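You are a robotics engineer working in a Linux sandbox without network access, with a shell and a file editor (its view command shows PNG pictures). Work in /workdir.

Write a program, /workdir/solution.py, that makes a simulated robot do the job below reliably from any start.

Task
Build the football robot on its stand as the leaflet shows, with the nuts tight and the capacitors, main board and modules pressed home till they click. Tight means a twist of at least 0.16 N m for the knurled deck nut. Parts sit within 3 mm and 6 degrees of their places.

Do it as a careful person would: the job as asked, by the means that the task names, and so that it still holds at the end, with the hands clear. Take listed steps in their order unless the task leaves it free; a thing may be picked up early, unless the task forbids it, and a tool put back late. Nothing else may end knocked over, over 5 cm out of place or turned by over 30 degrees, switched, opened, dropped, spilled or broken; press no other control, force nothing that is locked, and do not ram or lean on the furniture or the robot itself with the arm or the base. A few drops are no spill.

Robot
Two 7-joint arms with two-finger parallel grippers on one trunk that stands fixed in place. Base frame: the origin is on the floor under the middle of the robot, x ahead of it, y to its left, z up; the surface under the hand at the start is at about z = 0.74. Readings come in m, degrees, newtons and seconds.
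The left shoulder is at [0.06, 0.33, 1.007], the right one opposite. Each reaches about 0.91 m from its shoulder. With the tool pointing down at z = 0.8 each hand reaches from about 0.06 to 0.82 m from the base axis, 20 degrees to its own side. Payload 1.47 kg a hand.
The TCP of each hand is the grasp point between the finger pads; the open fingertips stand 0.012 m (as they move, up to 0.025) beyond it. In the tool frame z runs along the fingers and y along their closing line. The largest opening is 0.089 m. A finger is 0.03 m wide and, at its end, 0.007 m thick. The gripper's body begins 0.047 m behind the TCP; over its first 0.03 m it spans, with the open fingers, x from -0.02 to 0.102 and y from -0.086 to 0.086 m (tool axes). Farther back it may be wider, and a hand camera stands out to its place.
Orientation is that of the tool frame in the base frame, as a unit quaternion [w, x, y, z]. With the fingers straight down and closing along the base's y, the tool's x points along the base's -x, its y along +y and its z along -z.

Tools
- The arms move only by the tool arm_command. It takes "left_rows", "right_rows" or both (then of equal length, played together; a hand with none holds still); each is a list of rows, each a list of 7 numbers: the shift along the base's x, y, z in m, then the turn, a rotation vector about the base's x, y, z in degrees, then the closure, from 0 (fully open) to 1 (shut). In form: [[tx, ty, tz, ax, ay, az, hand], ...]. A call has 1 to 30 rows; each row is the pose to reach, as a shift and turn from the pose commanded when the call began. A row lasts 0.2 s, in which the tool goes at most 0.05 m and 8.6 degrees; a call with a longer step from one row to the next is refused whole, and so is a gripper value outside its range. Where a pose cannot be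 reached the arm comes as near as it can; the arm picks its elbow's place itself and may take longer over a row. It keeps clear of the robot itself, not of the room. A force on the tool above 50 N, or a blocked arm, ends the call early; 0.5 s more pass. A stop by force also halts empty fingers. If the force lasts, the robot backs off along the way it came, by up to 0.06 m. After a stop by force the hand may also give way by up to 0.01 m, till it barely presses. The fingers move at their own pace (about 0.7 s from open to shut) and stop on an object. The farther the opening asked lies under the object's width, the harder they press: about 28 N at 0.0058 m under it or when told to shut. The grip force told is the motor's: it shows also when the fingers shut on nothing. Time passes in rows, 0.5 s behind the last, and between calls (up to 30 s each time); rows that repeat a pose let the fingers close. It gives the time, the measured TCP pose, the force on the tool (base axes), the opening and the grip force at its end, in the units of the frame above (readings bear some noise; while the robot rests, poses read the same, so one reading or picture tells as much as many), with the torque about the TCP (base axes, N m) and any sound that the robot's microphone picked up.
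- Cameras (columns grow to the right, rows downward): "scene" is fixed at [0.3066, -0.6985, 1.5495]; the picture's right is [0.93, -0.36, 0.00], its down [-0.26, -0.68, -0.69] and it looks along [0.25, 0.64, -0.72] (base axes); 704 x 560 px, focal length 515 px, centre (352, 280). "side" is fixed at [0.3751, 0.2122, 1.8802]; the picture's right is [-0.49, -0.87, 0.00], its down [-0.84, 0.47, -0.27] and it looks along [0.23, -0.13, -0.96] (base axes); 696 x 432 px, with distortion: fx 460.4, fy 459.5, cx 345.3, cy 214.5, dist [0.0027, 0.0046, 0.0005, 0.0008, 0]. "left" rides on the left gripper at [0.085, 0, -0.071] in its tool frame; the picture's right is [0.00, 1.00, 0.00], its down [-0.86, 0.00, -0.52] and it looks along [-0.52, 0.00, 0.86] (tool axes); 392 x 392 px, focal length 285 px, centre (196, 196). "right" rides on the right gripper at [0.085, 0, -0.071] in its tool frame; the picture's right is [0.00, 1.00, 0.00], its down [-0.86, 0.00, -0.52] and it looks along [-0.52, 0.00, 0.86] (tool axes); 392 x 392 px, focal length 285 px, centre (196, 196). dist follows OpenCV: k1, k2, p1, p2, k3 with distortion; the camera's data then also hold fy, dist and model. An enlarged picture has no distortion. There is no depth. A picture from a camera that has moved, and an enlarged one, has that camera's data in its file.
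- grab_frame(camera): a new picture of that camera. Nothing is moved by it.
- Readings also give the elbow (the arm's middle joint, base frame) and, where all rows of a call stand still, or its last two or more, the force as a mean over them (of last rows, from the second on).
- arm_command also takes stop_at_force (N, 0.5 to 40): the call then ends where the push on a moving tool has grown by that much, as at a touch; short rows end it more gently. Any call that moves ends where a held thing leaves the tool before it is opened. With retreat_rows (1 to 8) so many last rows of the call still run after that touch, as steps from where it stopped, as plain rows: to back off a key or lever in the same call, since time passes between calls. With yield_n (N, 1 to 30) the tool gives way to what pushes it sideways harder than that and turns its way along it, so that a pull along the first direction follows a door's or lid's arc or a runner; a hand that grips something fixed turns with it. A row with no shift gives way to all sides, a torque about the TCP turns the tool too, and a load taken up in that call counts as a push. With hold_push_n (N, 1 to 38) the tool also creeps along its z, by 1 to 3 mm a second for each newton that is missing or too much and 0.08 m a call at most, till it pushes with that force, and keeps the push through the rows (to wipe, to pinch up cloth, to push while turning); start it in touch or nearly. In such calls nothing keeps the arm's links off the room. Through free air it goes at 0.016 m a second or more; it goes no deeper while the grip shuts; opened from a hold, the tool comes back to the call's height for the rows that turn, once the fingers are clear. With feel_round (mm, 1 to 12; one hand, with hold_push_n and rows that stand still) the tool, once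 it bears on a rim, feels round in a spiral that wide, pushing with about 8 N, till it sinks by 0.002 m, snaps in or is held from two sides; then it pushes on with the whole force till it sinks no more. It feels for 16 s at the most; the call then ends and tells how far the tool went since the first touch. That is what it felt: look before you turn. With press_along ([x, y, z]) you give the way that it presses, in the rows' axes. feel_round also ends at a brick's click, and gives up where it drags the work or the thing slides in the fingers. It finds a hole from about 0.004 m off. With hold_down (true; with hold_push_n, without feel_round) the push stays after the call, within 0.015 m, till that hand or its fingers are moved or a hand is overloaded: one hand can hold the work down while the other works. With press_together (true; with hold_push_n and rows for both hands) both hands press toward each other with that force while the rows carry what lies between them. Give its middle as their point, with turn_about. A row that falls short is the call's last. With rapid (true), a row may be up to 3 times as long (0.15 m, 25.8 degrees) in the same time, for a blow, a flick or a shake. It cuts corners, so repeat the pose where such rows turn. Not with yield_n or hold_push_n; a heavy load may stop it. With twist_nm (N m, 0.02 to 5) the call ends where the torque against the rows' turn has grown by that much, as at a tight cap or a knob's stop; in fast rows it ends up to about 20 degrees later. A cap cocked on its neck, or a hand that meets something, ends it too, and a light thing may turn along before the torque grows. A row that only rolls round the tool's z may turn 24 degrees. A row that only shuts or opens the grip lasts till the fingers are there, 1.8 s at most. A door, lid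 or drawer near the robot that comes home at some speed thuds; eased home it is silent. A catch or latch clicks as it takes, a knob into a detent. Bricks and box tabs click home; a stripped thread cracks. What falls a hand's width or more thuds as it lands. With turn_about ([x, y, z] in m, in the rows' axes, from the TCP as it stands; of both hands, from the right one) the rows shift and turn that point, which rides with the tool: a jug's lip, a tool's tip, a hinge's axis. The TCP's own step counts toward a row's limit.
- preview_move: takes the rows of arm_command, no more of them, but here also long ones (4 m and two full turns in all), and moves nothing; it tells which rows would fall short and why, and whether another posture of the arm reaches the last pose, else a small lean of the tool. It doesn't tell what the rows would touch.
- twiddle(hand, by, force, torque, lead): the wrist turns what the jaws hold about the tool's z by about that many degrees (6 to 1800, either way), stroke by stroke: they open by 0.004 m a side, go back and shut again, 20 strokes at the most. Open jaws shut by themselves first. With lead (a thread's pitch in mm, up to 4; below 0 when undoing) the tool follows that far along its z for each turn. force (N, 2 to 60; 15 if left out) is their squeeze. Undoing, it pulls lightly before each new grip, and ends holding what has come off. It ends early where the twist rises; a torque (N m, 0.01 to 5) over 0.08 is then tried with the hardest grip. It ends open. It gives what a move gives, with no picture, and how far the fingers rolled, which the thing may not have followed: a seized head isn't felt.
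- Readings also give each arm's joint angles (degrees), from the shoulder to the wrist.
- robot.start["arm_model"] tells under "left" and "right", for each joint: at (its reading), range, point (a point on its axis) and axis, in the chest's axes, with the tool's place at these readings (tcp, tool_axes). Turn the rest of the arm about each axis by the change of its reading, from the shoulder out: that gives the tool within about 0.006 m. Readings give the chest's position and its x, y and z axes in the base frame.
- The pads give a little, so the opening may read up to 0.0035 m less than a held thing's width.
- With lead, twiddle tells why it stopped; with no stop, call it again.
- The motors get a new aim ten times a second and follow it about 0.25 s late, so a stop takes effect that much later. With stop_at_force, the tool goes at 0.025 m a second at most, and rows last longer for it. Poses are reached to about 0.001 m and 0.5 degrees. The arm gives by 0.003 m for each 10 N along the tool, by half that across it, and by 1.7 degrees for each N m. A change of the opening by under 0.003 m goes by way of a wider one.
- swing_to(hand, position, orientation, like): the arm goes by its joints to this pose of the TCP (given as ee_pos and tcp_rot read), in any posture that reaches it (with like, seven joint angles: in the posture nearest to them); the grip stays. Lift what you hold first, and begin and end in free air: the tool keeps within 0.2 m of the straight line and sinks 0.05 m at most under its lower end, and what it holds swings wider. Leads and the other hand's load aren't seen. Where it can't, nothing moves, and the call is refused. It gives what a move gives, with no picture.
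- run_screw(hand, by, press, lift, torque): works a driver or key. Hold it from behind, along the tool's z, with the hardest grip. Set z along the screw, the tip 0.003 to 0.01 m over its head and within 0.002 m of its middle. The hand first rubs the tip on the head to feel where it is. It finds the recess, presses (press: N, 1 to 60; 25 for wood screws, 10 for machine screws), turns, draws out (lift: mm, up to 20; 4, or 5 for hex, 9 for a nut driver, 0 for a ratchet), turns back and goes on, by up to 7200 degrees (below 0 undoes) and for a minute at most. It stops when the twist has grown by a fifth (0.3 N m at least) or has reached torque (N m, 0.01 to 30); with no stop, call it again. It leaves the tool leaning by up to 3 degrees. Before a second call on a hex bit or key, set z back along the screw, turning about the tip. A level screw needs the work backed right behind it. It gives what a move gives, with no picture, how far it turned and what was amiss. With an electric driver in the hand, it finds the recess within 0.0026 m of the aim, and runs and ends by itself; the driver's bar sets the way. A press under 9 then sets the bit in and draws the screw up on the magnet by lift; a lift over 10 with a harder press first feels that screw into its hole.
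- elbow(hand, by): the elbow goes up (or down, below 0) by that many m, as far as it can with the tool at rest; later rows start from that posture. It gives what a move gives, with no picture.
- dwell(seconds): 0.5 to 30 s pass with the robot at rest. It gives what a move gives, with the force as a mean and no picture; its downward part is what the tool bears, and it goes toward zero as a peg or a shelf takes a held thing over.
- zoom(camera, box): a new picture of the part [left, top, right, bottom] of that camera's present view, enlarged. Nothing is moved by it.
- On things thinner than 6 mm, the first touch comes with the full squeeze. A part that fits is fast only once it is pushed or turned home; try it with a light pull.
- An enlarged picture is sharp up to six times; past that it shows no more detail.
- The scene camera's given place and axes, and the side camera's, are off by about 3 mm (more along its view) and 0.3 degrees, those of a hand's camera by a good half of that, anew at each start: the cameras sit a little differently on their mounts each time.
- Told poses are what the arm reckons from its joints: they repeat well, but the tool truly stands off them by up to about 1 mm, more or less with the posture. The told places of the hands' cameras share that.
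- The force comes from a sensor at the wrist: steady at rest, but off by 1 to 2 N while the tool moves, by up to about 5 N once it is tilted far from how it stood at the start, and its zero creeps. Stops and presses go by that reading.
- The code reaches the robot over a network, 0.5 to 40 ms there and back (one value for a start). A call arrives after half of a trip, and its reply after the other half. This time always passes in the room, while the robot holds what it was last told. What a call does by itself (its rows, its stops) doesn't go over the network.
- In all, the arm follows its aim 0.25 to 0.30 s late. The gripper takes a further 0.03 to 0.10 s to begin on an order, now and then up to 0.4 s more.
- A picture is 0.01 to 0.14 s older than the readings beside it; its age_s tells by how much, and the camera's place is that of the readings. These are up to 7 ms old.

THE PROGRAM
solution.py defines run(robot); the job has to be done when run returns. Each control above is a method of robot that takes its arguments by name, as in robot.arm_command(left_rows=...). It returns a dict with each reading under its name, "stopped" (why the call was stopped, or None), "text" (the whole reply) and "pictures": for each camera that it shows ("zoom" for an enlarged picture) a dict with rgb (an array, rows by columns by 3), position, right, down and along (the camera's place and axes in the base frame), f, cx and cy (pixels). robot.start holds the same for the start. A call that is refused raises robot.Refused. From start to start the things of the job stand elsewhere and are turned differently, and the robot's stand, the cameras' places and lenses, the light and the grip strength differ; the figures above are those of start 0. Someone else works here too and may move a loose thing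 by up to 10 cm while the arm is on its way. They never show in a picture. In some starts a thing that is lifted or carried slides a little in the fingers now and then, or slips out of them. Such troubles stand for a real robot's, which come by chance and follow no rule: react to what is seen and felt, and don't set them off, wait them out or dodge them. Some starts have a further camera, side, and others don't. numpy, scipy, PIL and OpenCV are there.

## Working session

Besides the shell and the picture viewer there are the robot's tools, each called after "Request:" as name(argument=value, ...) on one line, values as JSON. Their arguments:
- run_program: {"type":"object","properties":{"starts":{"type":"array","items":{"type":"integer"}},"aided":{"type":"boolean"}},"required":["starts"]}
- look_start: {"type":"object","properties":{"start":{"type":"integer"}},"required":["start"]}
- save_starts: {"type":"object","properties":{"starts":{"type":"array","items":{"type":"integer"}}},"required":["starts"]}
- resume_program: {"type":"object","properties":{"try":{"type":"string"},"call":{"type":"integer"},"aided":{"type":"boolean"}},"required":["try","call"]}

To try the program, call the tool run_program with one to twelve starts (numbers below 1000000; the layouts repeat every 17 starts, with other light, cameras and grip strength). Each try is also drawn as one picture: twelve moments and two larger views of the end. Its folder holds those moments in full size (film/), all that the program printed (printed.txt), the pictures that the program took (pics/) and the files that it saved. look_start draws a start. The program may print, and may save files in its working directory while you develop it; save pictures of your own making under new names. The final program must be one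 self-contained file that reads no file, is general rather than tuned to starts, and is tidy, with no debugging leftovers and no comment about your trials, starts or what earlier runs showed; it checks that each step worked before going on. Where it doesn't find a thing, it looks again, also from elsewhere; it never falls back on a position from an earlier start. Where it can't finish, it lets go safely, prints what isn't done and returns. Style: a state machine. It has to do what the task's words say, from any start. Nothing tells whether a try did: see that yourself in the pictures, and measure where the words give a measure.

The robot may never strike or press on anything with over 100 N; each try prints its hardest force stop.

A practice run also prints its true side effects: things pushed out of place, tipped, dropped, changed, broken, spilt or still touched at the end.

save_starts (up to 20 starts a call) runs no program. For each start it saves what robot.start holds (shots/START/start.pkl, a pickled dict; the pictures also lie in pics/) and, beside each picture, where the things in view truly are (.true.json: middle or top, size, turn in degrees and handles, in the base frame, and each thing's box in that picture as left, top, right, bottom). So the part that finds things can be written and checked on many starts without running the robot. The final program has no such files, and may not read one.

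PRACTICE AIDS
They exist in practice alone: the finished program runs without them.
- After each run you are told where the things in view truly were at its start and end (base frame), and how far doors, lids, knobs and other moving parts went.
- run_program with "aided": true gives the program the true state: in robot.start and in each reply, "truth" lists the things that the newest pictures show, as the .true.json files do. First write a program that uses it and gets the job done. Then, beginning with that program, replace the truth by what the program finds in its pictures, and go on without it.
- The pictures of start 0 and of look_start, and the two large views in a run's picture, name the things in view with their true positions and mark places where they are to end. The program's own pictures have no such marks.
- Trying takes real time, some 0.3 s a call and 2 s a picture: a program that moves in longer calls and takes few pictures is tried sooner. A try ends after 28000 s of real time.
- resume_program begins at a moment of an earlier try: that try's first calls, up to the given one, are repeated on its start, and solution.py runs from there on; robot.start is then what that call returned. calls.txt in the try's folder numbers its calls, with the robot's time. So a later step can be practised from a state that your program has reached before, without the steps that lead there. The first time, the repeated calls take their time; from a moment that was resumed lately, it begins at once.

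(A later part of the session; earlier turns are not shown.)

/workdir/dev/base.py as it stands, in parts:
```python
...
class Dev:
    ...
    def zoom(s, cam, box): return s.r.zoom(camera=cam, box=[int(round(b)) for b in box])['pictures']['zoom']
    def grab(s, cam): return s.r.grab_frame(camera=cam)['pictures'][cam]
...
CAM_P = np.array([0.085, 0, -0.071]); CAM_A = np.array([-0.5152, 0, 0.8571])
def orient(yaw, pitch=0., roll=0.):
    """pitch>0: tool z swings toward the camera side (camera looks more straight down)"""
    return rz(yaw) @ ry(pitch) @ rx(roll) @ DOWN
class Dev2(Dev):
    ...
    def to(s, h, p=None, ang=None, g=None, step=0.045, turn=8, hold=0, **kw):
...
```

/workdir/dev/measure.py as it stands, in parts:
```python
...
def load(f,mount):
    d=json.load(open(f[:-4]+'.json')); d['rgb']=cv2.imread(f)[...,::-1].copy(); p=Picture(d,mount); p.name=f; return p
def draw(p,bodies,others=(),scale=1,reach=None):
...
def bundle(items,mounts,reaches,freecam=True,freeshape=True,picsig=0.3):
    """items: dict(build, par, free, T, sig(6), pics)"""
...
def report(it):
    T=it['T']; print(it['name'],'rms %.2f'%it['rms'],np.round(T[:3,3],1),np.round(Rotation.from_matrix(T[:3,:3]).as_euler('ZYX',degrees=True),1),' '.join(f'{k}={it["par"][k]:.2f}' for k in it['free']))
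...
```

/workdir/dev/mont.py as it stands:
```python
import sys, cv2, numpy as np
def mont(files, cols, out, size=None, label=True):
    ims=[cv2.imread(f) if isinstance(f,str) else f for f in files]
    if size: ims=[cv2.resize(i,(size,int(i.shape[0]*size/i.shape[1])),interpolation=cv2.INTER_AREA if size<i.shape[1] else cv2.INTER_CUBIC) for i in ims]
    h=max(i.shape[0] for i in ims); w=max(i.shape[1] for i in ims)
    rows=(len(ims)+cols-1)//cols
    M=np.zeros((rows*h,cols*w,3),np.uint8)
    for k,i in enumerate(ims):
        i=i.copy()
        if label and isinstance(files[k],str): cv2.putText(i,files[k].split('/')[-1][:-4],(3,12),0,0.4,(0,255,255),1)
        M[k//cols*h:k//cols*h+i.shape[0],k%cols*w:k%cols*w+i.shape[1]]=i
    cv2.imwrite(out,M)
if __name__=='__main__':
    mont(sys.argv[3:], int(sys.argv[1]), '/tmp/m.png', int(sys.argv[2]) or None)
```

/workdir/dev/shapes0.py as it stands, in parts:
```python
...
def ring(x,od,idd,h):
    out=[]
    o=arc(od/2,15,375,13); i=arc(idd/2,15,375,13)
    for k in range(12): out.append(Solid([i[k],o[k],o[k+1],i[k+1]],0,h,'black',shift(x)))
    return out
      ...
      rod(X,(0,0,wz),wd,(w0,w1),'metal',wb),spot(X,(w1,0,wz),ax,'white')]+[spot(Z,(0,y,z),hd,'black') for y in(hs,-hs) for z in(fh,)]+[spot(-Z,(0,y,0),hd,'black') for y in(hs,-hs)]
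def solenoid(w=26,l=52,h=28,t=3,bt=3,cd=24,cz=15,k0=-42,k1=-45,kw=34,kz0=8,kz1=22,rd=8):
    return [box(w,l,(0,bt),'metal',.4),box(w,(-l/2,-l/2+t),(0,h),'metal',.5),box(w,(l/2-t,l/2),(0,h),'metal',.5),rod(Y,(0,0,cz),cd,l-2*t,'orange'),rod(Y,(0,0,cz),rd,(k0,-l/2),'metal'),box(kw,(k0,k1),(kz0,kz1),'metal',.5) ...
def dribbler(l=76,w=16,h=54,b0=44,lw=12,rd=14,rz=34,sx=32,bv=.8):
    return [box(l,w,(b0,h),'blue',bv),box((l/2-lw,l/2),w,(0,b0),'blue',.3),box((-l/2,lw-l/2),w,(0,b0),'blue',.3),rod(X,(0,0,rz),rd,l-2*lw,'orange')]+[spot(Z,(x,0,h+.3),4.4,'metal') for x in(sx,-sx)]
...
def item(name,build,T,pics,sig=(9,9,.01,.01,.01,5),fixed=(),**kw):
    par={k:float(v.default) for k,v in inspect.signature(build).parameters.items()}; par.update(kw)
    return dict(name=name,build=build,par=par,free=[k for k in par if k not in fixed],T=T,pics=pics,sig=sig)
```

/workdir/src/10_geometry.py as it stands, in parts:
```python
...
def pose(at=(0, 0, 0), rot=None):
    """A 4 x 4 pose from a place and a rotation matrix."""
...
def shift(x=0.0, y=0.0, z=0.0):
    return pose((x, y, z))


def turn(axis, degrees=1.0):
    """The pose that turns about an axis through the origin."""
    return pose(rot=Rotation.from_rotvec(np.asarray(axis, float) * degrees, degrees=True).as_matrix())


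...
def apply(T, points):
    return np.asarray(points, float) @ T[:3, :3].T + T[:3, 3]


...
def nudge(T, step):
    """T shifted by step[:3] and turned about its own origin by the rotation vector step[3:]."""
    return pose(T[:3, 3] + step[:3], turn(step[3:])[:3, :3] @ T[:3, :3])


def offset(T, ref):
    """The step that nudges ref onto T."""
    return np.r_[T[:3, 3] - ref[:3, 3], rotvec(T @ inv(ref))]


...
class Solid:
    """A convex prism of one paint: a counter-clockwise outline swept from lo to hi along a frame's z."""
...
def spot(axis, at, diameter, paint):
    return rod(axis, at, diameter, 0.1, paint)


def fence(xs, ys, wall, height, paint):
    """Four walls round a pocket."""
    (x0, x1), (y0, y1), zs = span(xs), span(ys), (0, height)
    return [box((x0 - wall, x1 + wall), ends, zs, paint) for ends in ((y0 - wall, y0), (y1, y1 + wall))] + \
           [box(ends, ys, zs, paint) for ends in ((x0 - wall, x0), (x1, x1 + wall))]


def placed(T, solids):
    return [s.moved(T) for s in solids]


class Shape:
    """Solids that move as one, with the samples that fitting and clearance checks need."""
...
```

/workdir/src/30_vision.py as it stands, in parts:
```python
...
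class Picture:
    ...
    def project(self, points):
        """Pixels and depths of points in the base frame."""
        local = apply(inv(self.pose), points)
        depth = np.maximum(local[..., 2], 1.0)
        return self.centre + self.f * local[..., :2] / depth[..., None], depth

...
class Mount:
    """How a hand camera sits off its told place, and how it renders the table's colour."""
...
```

View /tmp/m.png

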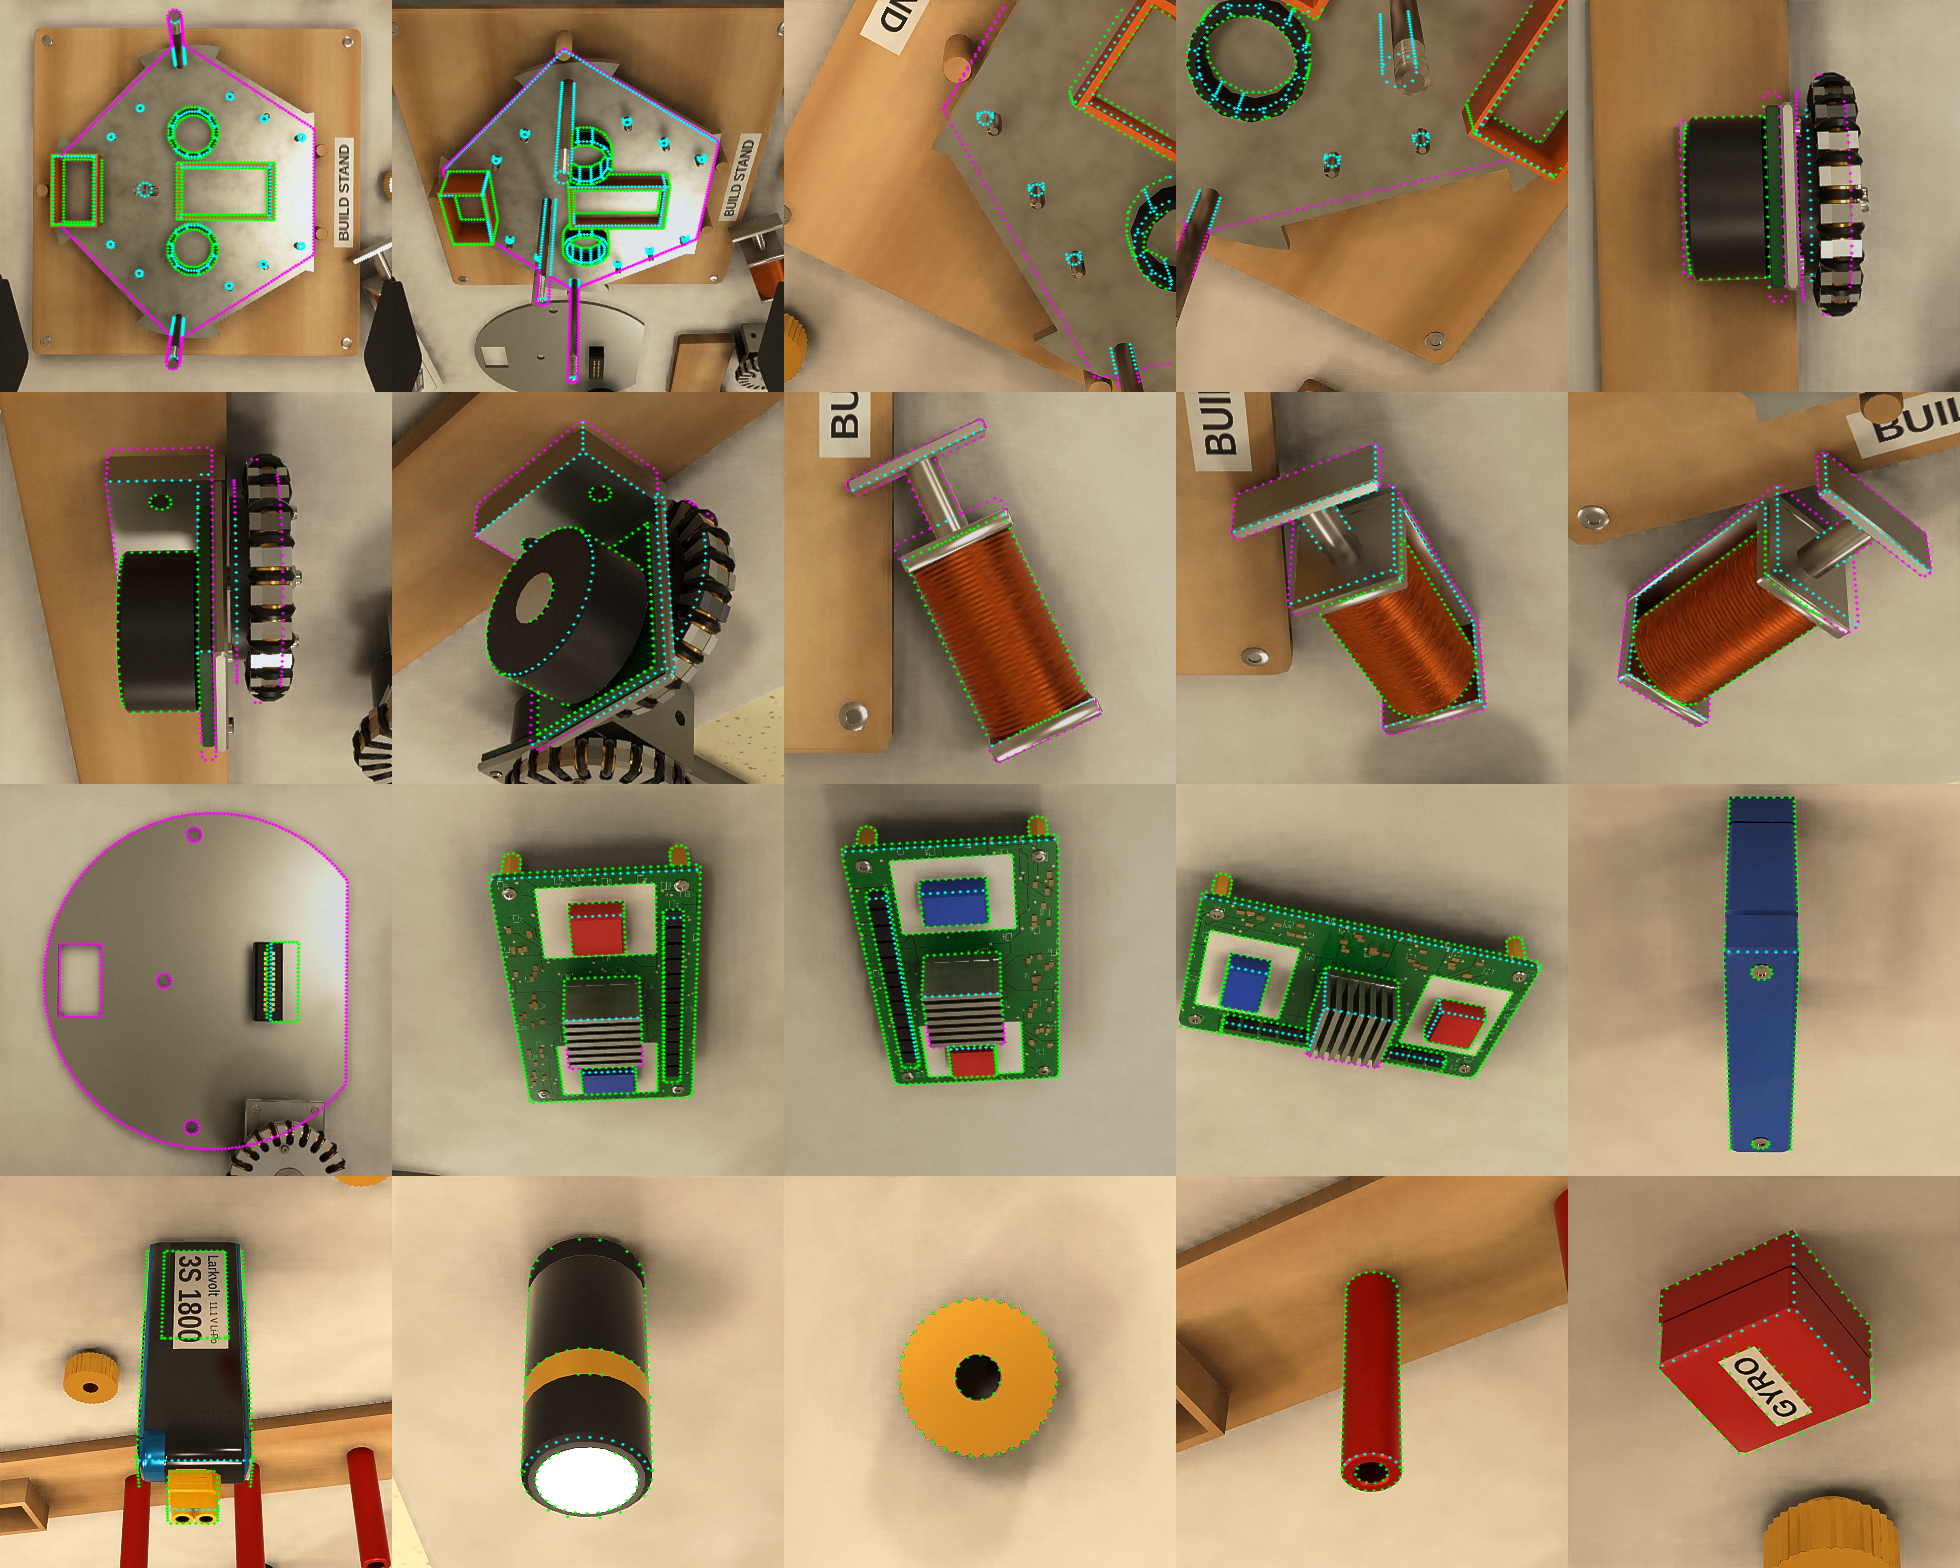

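```bash
cd /workdir; cat >> dev/measure.py <<'EOF'
def rect(p,T,xs,ys,res,grid=True):
    gx=np.arange(xs[0],xs[1],res); gy=np.arange(ys[1],ys[0],-res)
    P=np.stack([*np.meshgrid(gx,gy),np.zeros((len(gy),len(gx)))],-1)
    im=cv2.remap(p.rgb,p.project(apply(T,P))[0].astype(np.float32),None,cv2.INTER_CUBIC)[...,::-1].copy()
    if grid:
        for x in range(int(np.ceil(xs[0]/10))*10,xs[1],10):
            for y in range(int(np.ceil(ys[0]/10))*10,ys[1],10):
                cv2.drawMarker(im,(int(round((x-xs[0])/res)),int(round((ys[1]-y)/res))),(0,255,0),0,5)
            cv2.putText(im,str(x),(int((x-xs[0])/res)-8,10),0,.33,(0,255,255))
        for y in range(int(np.ceil(ys[0]/10))*10,ys[1],10): cv2.putText(im,str(y),(0,int((ys[1]-y)/res)+3),0,.33,(0,255,255))
    return im
EOF
cat > dev/fit1.py <<'EOF'
exec(open('/workdir/dev/shapes0.py').read())
ML,MR=Mount(),Mount(); ML.error=nudge(np.eye(4),np.array([-0.09,-0.41,-0.49,0.08,0,-0.05])); MR.error=nudge(np.eye(4),np.array([0.38,-0.7,-0.03,-0.04,0.01,-0.08]))
L=lambda *ns:[load(f'/workdir/runs/004_start13/pics/{n:03d}_zoom.png',ML) for n in ns]
R=lambda *ns:[load(f'/workdir/runs/005_start13/pics/{n:03d}_zoom.png',MR) for n in ns]
at=lambda x,y,z,a: shift(x,y,z)@turn(Z,a)
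if __name__=='__main__':
    ps=L(38,42,44,47)
    for z in range(761,772):
        g=[cv2.GaussianBlur(np.abs(cv2.Laplacian(cv2.GaussianBlur(rect(p,at(537.4,51,z,-90),(-95,95),(-90,-30),.5,False).astype(np.float32),(0,0),1.5),-1)).sum(2),(0,0),1).ravel() for p in ps]
        print(z,np.corrcoef(g)[np.triu_indices(4,1)].mean().round(3),end='; ')
    D=at(415.7,352.8,749,-178.4)
    side=pose(rot=np.array([X,Z,-Y]).T); back=pose(rot=np.array([-Y,Z,-X]).T)
    a=rect(ps[1],at(537.4,51,767,-90),(-98,98),(-92,104),.2)
    b=[rect(L(5)[0],D@shift(z=45),(-20,36),(-32,32),.13),rect(L(7)[0],D@shift(y=-19)@side,(-20,36),(-2,62),.13),rect(L(16)[0],D@shift(y=19)@side,(-20,36),(-2,62),.13),rect(L(12)[0],D@shift(x=6)@back,(-28,28),(-2,62),.13)]
    mont(b,2,'/tmp/m1.png'); m=cv2.imread('/tmp/m1.png'); mont([a,m],2,'/tmp/m.png')
EOF
python3 dev/fit1.py
```

```text
761 0.245; 762 0.282; 763 0.325; 764 0.369; 765 0.417; 766 0.46; 767 0.486; 768 0.485; 769 0.466; 770 0.436; 771 0.399; 
```

View /tmp/m.png

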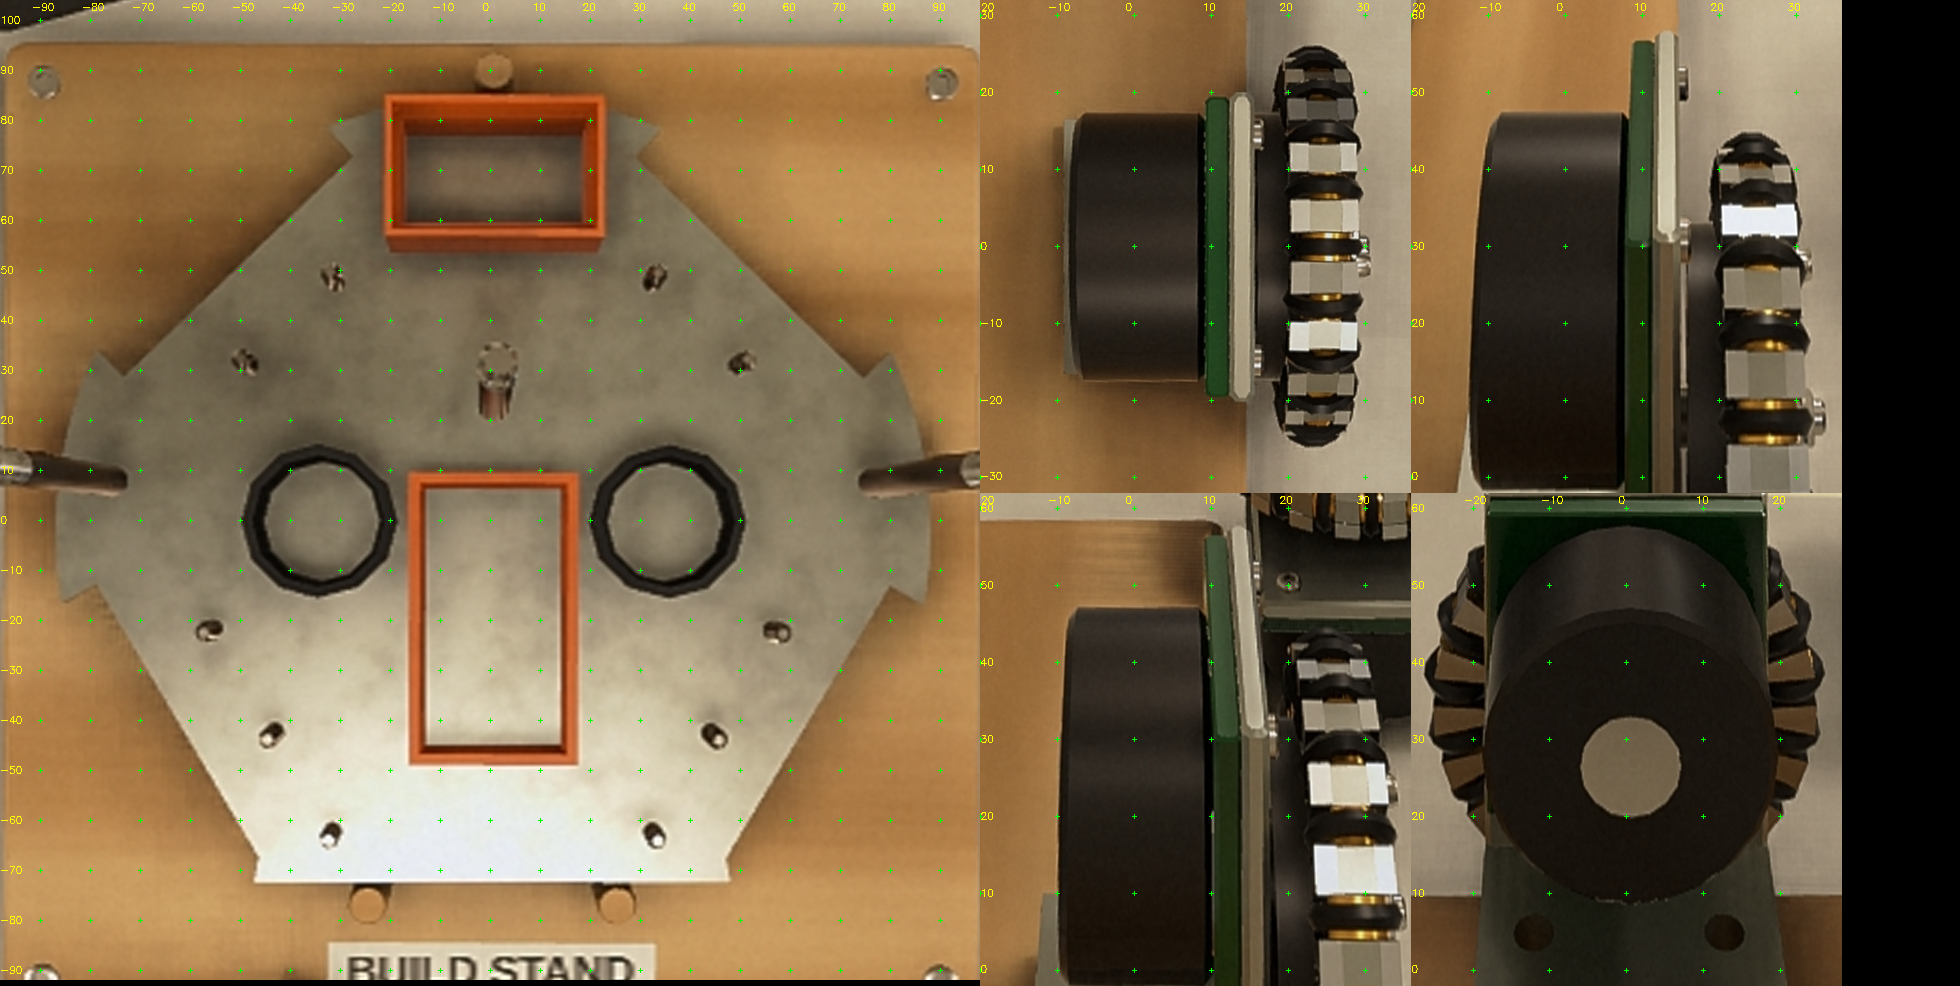

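```bash
cd /workdir; cat >> dev/shapes0.py <<'EOF'
def chassis(rx=35,ry=2,rod_=29.7,rid=24,rh=8,px=76,py=10,pc=25,ph=72,pd=6,sx=28,sy0=-42.5,sy1=9,sw=2.5,sh=6.5,bx=36.5,by0=58.5,by1=79,bw=2.5,bh=17,dx=32,dy=-60,ih=7,idm=4,fa=58.5,fr=59,ba=136,br=59,sp=12,fy=-70,nr=72.5,th=3):
    s=placed(shift(y=ry),ring(rx,rod_,rid,rh)+ring(-rx,rod_,rid,rh))
    s+=[rod(Z,(x,y,0),pd,(0,ph),'metal',.5) for x,y in((px,py),(-px,py),(0,pc))]
    s+=fence(sx,(sy0,sy1),sw,sh,'orange')+fence(bx,(by0,by1),bw,bh,'orange')
    s+=[rod(Z,(x,dy,0),idm,(0,ih),'metal',.8) for x in(dx,-dx)]
    for a,r in((fa,fr),(-fa,fr),(ba,br),(-ba,br)):
        s+=placed(turn(Z,a-90),[rod(Z,(r,y,0),idm,(0,ih),'metal',.8) for y in(sp,-sp)])
    def line(a,r): return np.array([np.sin(np.radians(a)),-np.cos(np.radians(a)),r])
    L=[line(0,-fy),line(fa,nr),line(ba,nr),line(180,86),line(-ba,nr),line(-fa,nr)]
    pts=[np.linalg.solve(np.array([L[k][:2],L[(k+1)%6][:2]]),[L[k][2],L[(k+1)%6][2]]) for k in range(6)]
    s.append(Solid(pts,-th,0,'metal'))
    for a,b in((-9.5,24.5),(68,112),(155.5,189.5)): s.append(Solid(np.r_[arc(87.5,a,b,6),arc(72,b,a,2)],-th,0,'metal'))
    return s
def drive(f0=-10,f1=15,fw=38,fh=8,hs=12,hd=5,p0=12.3,pw=40,pt=56,g0=9.5,gw=38,g1=17,g2=55,m0=-8,m1=9,md=35.5,mz=35,w0=19.5,w1=28.5,wd=54,wz=20.5,hub=13,wb=1.,rr=23,rd=11,rt=3,hx=0,cd=36):
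    s=[box((f0,f1),fw,(0,fh),'metal'),box((p0,f1),pw,(fh,pt),'metal',.5),box((g0,p0),gw,(g1,g2),'green',.4),rod(X,(0,0,mz),md,(m0,m1),'black',.8),spot(-X,(m0,0,mz),hub,'metal'),
      rod(X,(0,0,wz),wd,(w0,w1),'metal',wb),rod(X,(0,0,wz),cd,(f1+1,w0),'black')]+[spot(Z,(hx,y,fh),hd,'black') for y in(hs,-hs)]+[spot(-Z,(hx,y,0),hd,'black') for y in(hs,-hs)]
    for k in range(20): s+=placed(shift(z=wz)@turn(X,18*k),[rod(Y,((w0+w1)/2,0,rr),rd,rt,'black',1)])
    return s
def battery(w=34.5,t=18.5,h=95,pw=15,pt=8.5,ph=109,px=0,bv=2,l0=5,l1=50,lx0=-9,lx1=11):
    return [box(w,t,(0,h),'black',bv),box((px-pw/2,px+pw/2),pt,(h,ph),'yellow',1),box((lx0,lx1),(-t/2-.05,-t/2+.05),(l0,l1),'white')]
EOF
cat > dev/fit2.py <<'EOF'
__name__='x'
exec(open('/workdir/dev/fit1.py').read())
c=lambda T,p: T@shift(*(-np.array(p,float)))
items=[item('chassis',chassis,at(535.1,50.3,767.5,-90),L(38,42,44,47)+R(61,63,65,67),(9,9,3,.01,.01,2)),
 item('drive',drive,at(415.7,352.8,752,-178.4),L(5,7,9,12,14,16),(9,9,3,.01,.01,2),fixed=('hx',)),
 item('drive2',drive,c(shift(379,245,759)@turn(Z,91)@turn(Y,-95),(9.5,0,24)),L(19,21,24,26),(9,9,3,5,5,5),fixed=('hx',)),
 item('solenoid',solenoid,at(405.3,125.4,740,25.2)@shift(y=-1),L(28,31,33,36),l=50,t=3,h=28,k0=-41,k1=-43.5,kz1=20),
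 item('deck',deck,at(555.9,273,740,-90.6),L(49,52,54,58),hy0=-35,hy1=-21,hh=15,py=10,pc=25),
 item('board',board,at(649.7,480.7,740,93.8),L(60,64,66,69),ba=12,ra=15,rb=15,ty0=-23.5,ty1=-18,wa=26,wb=32),
 item('dribbler',dribbler,at(575.3,-406.4,740,-7),R(4,6,9,11,15),rd=13,rz=31),
 item('battery',battery,at(498,-157,740,-104.3),R(18,20,23,25,29)),
]
bundle(items,[ML,MR],[3,2,1.5],freeshape=False)
bundle(items,[ML,MR],[2,1.5,1.5,1,1,.8,.8])
for it in items: report(it)
print(offset(ML.error,np.eye(4)).round(2),offset(MR.error,np.eye(4)).round(2))
ims=[]
for it,ks in zip(items,[(2,4,5),(0,1,2,3),(1,2,3),(0,1,3),(1,),(),(),(0,)]):
    for k in ks: ims.append(draw(it['pics'][k],[(Shape(it['build'](**it['par']),2),it['T'])]))
mont(ims[:20],5,'/tmp/m.png')
EOF
time python3 dev/fit2.py
```

```text
chassis rms 0.15 [535.4  50.2 767.3] [-90.1   0.   -0. ] rx=33.98 ry=2.02 rod_=29.84 rid=23.85 rh=8.37 px=75.87 py=10.04 pc=25.05 ph=72.74 pd=5.86 sx=27.09 sy0=-42.55 sy1=8.50 sw=2.93 sh=6.96 bx=37.15 by0=57.93 by1=79.11 bw=2.19 bh=15.92 dx=31.98 dy=-59.93 ih=7.22 idm=4.00 fa=59.04 fr=58.33 ba=136.00 br=58.06 sp=12.03 fy=-70.06 nr=73.50 th=0.16
drive rms 0.14 [415.6 352.9 751.5] [-178.4   -0.    -0. ] f0=-10.64 f1=14.47 fw=38.08 fh=7.94 hs=12.03 hd=4.90 p0=12.36 pw=38.15 pt=56.16 g0=8.82 gw=36.25 g1=16.60 g2=55.23 m0=-7.94 m1=10.11 md=35.50 mz=35.94 w0=19.69 w1=28.47 wd=53.41 wz=21.31 hub=12.31 wb=0.45 rr=22.98 rd=10.21 rt=2.16 cd=37.59
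drive2 rms 0.20 [379.5 269.3 751.7] [-104.4  -86.8 -164.9] f0=-10.35 f1=13.55 fw=37.90 fh=8.11 hs=12.70 hd=5.53 p0=12.29 pw=39.17 pt=55.71 g0=10.54 gw=37.39 g1=17.00 g2=54.98 m0=-8.11 m1=8.99 md=35.79 mz=34.79 w0=19.16 w1=27.83 wd=53.46 wz=21.34 hub=13.00 wb=0.48 rr=22.37 rd=11.33 rt=3.12 cd=36.00
solenoid rms 0.13 [405.2 125.2 740. ] [25.3  0.   0. ] w=24.69 l=48.98 h=27.67 t=2.24 bt=1.75 cd=24.92 cz=14.90 k0=-41.74 k1=-44.30 kw=34.01 kz0=7.76 kz1=20.19 rd=7.76
deck rms 0.11 [556. 273. 740.] [-90.6   0.   -0. ] R=87.43 fy=-69.81 th=2.27 hx=39.78 hy0=-34.71 hy1=-20.85 hh=12.83 px=75.89 py=10.09 pc=25.08 hd=7.41 wx=37.78 wy0=57.64 wy1=79.38
board rms 0.11 [649.7 480.8 740. ] [93.8 -0.  -0. ] l=99.77 w=55.88 z0=11.76 z1=13.87 sx=22.09 sy=22.07 sh=30.27 sy0=-0.04 bx=-33.01 ba=11.96 bb=17.85 bh=19.49 rx=32.83 ra=14.99 rb=14.85 wa=26.23 wb=32.20 wx=32.96 py=-0.01 ty0=-23.54 ty1=-18.14 tl=72.90 tz=17.30 ox=45.02 oy=23.07
dribbler rms 0.13 [ 575.4 -406.3  740. ] [-7.1  0.   0. ] l=75.81 w=15.98 h=53.89 b0=42.28 lw=12.01 rd=12.74 rz=30.71 sx=31.97 bv=1.46
battery rms 0.17 [ 497.9 -157.   740. ] [-104.2   -0.     0. ] w=34.93 t=18.28 h=94.67 pw=14.80 pt=8.52 ph=108.55 px=0.50 bv=3.39 l0=4.97 l1=51.43 lx0=-8.82 lx1=11.00
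[-0.12 -0.32 -0.3   0.09  0.01 -0.08] [ 0.33 -0.76  0.5   0.    0.02 -0.07]
real	1m15.841s
user	1m32.235s
sys	0m0.731s
```

View /tmp/m.png

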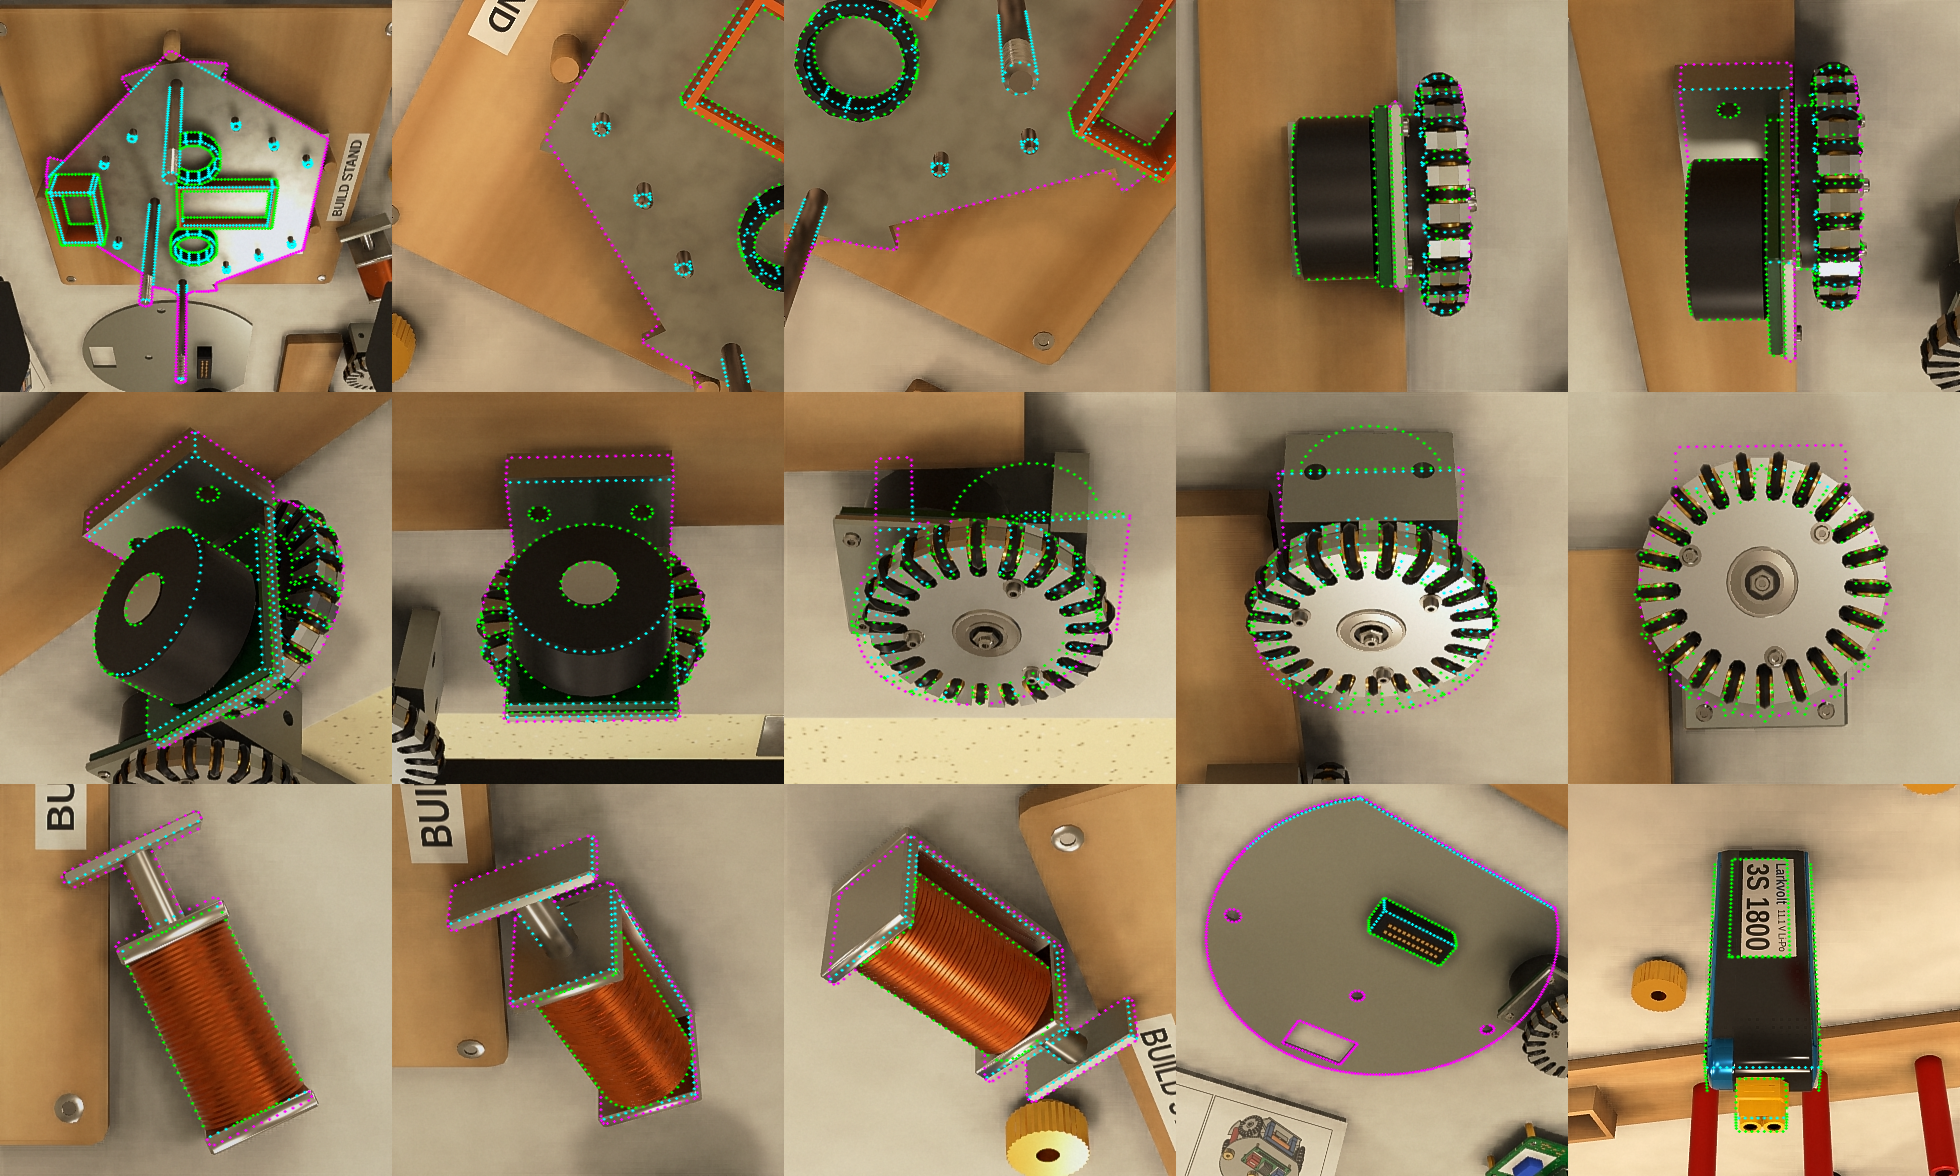

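```bash
cd /workdir; cat dev/base.py > solution.py; cat >> solution.py <<'EOF'
def run(robot):
    d = Dev2(robot)
    P=np.array([0.45,0.10,1.0])
    d.to('left', P, (90,0))
    # right camera looks level along +y
    R=orient(90-360,-59)
    d.to('right',[0.45,-0.3,1.08],(-270,0))
    d.to('right', P+[0,-0.33,0.03]-R@CAM_P, (-270,-59),hold=2)
    print(d.last['text'])
    for yaw in (270,180):
        d.to('left',P,(yaw,0))
        for g in ((0,0.35,0.55,0.75,1.0) if yaw==270 else (0,1.0)):
            r=d.to('left',g=g,hold=6)
            print(yaw,g,r['left_ee_pos'],r['left_tcp_rot'],r['left_opening'],r['left_finger_force'])
            d.zoom('right',[106,106,286,286])
            if yaw==270: d.grab('left')
        d.grab('right')
    for g in (0.9,0.8,0.7,0.6,0.5,0.4,0.3,0.2,0.1,0):
        r=d.to('left',g=g,hold=3); print(g,r['left_opening'],end=';')
EOF
cat > dev/fit3.py <<'EOF'
__name__='x'
exec(open('/workdir/dev/fit1.py').read())
c=lambda T,p: T@shift(*(-np.array(p,float)))
kw=dict(f0=-11,f1=14.5,pw=38,g0=9.3,gw=36.3,m1=9,mz=36,wz=21.3,rd=10.5,rt=2.5,wd=53.5,wb=.5,p0=12,cd=37.5)
items=[item('drive2',drive,c(shift(379.5,245,759)@turn(Z,-89)@turn(Y,-95),(9,0,24.5)),L(19,21,24,26),(9,9,3,5,5,5),fixed=('hx',),**kw),
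 item('solenoid',solenoid,at(405.3,125.2,740,25.2),L(28,31,33,36),l=50,t=2.5,h=28,k0=-41.5,k1=-44.3,kz1=20,w=26,bt=2.5),
]
bundle(items,[ML],[3,2,1.5,1],freeshape=False,freecam=False)
bundle(items,[ML],[1.5,1,1,.8,.8],freecam=False)
for it in items: report(it)
print(items[0]['T'].round(3))
ims=[]
for it,ks in zip(items,[(0,1,2,3),(0,)]):
    for k in ks: ims.append(draw(it['pics'][k],[(Shape(it['build'](**it['par']),2),it['T'])]))
mont(ims[:20],5,'/tmp/m1.png')
EOF
python3 dev/fit3.py
```

```text
drive2 rms 0.15 [380.3 221.2 752.2] [ 91.6 -85.  179.5] f0=-11.95 f1=14.71 fw=38.04 fh=8.06 hs=11.99 hd=4.91 p0=12.05 pw=37.99 pt=56.06 g0=9.33 gw=37.01 g1=17.00 g2=54.72 m0=-7.77 m1=9.00 md=35.61 mz=36.09 w0=19.77 w1=28.50 wd=53.62 wz=21.15 hub=13.00 wb=0.57 rr=22.95 rd=10.47 rt=2.39 cd=37.50
solenoid rms 0.12 [404.9 125.4 740. ] [25.5  0.   0. ] w=25.30 l=49.92 h=27.81 t=2.40 bt=1.74 cd=24.52 cz=14.87 k0=-42.05 k1=-44.60 kw=33.99 kz0=7.68 kz1=20.14 rd=7.86
[[-2.00000e-03  1.00000e+00 -2.00000e-02  3.80274e+02]
 [ 8.60000e-02  2.00000e-02  9.96000e-01  2.21158e+02]
 [ 9.96000e-01  1.00000e-03 -8.60000e-02  7.52150e+02]
 [ 0.00000e+00  0.00000e+00  0.00000e+00  1.00000e+00]]
```

Request:
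run_program(starts=[13], aided=true)

```text
start 13: the program ran to its end; ended at 52 s after 38 calls; force stops 0; side effects: none; picture: runs/006_start13/film.png
truly, at the start (base frame, m): drive unit middle [0.522, 0.362, 0.76], turned -91.0 degrees; drive unit middle [0.379, 0.245, 0.759], turned 91.0 degrees; drive unit middle [0.407, 0.352, 0.776], turned -178.0 degrees; drive unit middle [0.335, 0.423, 0.759], turned 86.0 degrees; kicker solenoid middle [0.409, 0.116, 0.754], turned 25.0 degrees; dribbler head middle [0.574, -0.406, 0.767], turned -7.0 degrees; spacer sleeve middle [0.632, -0.11, 0.778], turned -92.0 degrees; spacer sleeve middle [0.631, -0.165, 0.778], turned -92.0 degrees; spacer sleeve middle [0.629, -0.22, 0.778], turned -92.0 degrees; deck plate middle [0.564, 0.272, 0.747], turned -91.0 degrees; battery pack middle [0.497, -0.157, 0.795], turned -104.0 degrees; kicker capacitor middle [0.761, -0.186, 0.765], turned 167.0 degrees; kicker capacitor middle [0.348, -0.198, 0.765], turned -120.0 degrees; knurled deck nut middle [0.403, 0.045, 0.747], turned -79.0 degrees; knurled deck nut middle [0.546, -0.215, 0.747], turned -31.0 degrees; knurled deck nut middle [0.456, -0.092, 0.747], turned 48.0 degrees
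truly, at the end (base frame, m): drive unit middle [0.522, 0.362, 0.76], turned -91.0 degrees; drive unit middle [0.379, 0.245, 0.759], turned 91.0 degrees; drive unit middle [0.407, 0.352, 0.776], turned -178.0 degrees; drive unit middle [0.335, 0.423, 0.759], turned 86.0 degrees; kicker solenoid middle [0.409, 0.116, 0.754], turned 25.0 degrees; dribbler head middle [0.574, -0.406, 0.767], turned -7.0 degrees; spacer sleeve middle [0.632, -0.11, 0.778], turned -92.0 degrees; spacer sleeve middle [0.631, -0.165, 0.778], turned -92.0 degrees; spacer sleeve middle [0.629, -0.22, 0.778], turned -92.0 degrees; deck plate middle [0.564, 0.272, 0.747], turned -91.0 degrees; battery pack middle [0.497, -0.157, 0.795], turned -104.0 degrees; kicker capacitor middle [0.761, -0.186, 0.765], turned 167.0 degrees; kicker capacitor middle [0.348, -0.198, 0.765], turned -120.0 degrees; knurled deck nut middle [0.403, 0.045, 0.747], turned -79.0 degrees; knurled deck nut middle [0.546, -0.215, 0.747], turned -31.0 degrees; knurled deck nut middle [0.456, -0.092, 0.747], turned 48.0 degrees
time: 14.7
left_ee_pos: [0.4498, 0.1004, 1.0005]
left_tcp_rot: [0.0, 0.708, -0.707, -0.001]
left_wrist_force: [-0.3, -0.4, 0.0]
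left_mean force: [-0.05, -0.11, 0.25]
left_wrist_torque: [0.05, -0.04, 0.01]
left_opening: 0.0889
left_finger_force: 0.0
left_joint angles: [79.0, -6.4, -46.5, 116.1, -5.0, 68.4, -55.4]
left_elbow: [0.0979, 0.3341, 1.3021]
right_ee_pos: [0.4503, -0.1253, 1.066]
right_tcp_rot: [0.348, -0.615, 0.615, 0.35]
right_wrist_force: [0.7, 0.2, 0.9]
right_mean force: [0.91, 0.53, 0.89]
right_wrist_torque: [-0.15, 0.06, 0.09]
right_opening: 0.0889
right_finger_force: 0.1
right_joint angles: [15.5, -14.4, -12.5, 131.2, 60.1, 72.6, 68.6]
right_elbow: [0.0409, -0.3471, 1.3039]
right joints allow a turn about the tool's z of: [100.0, -240.0]
chest position: [-0.0001, -0.0001, 1.0071]
chest axes: [[1.0, 0.0, 0.0], [0.0, 1.0, 0.0], [0.0, 0.0, 1.0]]
270 0 [0.45, 0.0994, 0.9999] [-0.002, 0.708, 0.706, 0.001] 0.0889 0.1
270 0.35 [0.45, 0.0997, 0.9997] [0.004, 0.708, 0.707, -0.001] 0.0581 0.1
270 0.55 [0.4501, 0.0995, 0.9997] [-0.002, 0.708, 0.707, 0.0] 0.04 0.1
270 0.75 [0.4501, 0.0995, 0.9997] [-0.002, 0.708, 0.707, 0.0] 0.022 0.1
270 1.0 [0.4499, 0.0996, 0.9996] [0.003, 0.705, 0.71, 0.001] 0.0 22.4
180 0 [0.4501, 0.0997, 0.9997] [0.0, 1.0, -0.001, 0.0] 0.0889 0.0
180 1.0 [0.4501, 0.0997, 0.9997] [0.0, 1.0, -0.001, 0.0] 0.0 23.3
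0.9 0.0079;0.8 0.018;0.7 0.0268;0.6 0.0361;0.5 0.0449;0.4 0.0528;0.3 0.062;0.2 0.0708;0.1 0.0801;0 0.0889;
```

View /tmp/m1.png

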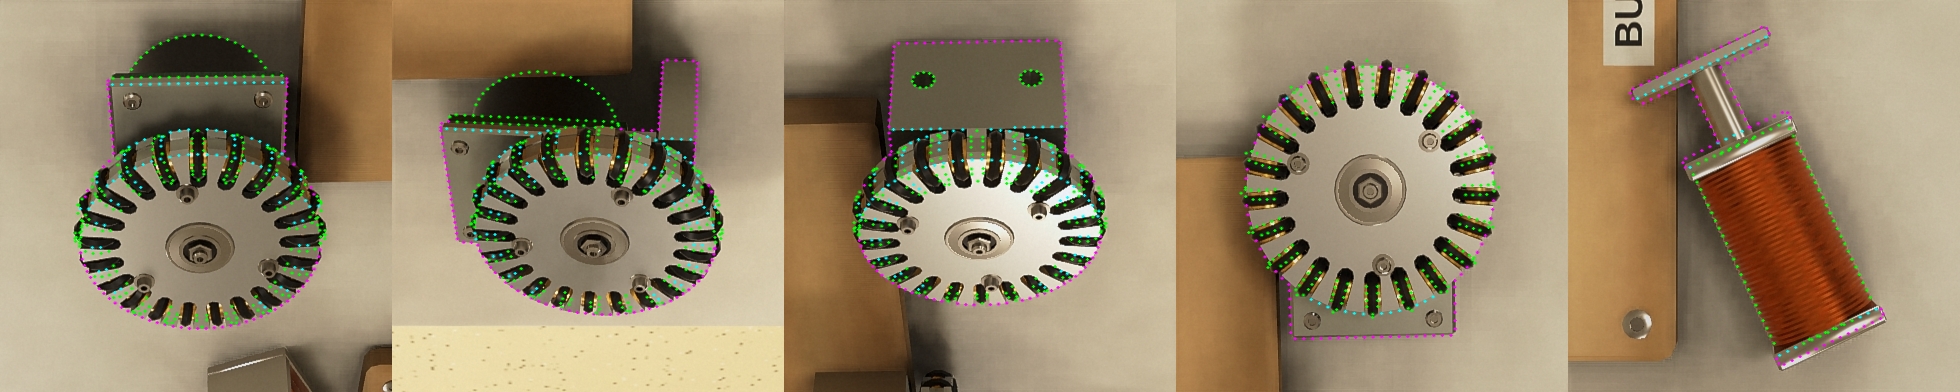

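```bash
cd /workdir; ls runs/006_start13/pics/*.png | xargs -n1 basename | tr '\n' ' '; python3 - <<'EOF'
__name__='x'
exec(open('/workdir/dev/fit1.py').read())
fs=sorted(glob.glob('runs/006_start13/pics/*zoom.png')); ps=[load(f,MR) for f in fs]
# plane y=const through tool axis; picture x = base x, picture y = up
T=shift(450,99.6,999.7)@pose(rot=np.array([X,Z,-Y]).T)
ims=[rect(p,T@shift(z=15),(-95,95),(-35,125),.33) for p in (ps[0],ps[1],ps[3],ps[4])]
ims+=[rect(p,T@shift(z=0),(-60,130),(-35,125),.33) for p in ps[5:6]]
rs=sorted(glob.glob('runs/006_start13/pics/*right.png')); ims.append(rect(load(rs[-1],MR),T,(-130,150),(-35,205),.5,False))
ims=[(255*(i/255.)**.55).astype(np.uint8) for i in ims]
mont(ims,3,'/tmp/m.png')
EOF
```

```text
000_left.png 000_right.png 000_scene.png 000_side.png 011_zoom.png 012_left.png 014_zoom.png 015_left.png 018_zoom.png 019_left.png 021_zoom.png 022_left.png 024_zoom.png 025_left.png 026_right.png 030_zoom.png 032_zoom.png 033_right.png 
```

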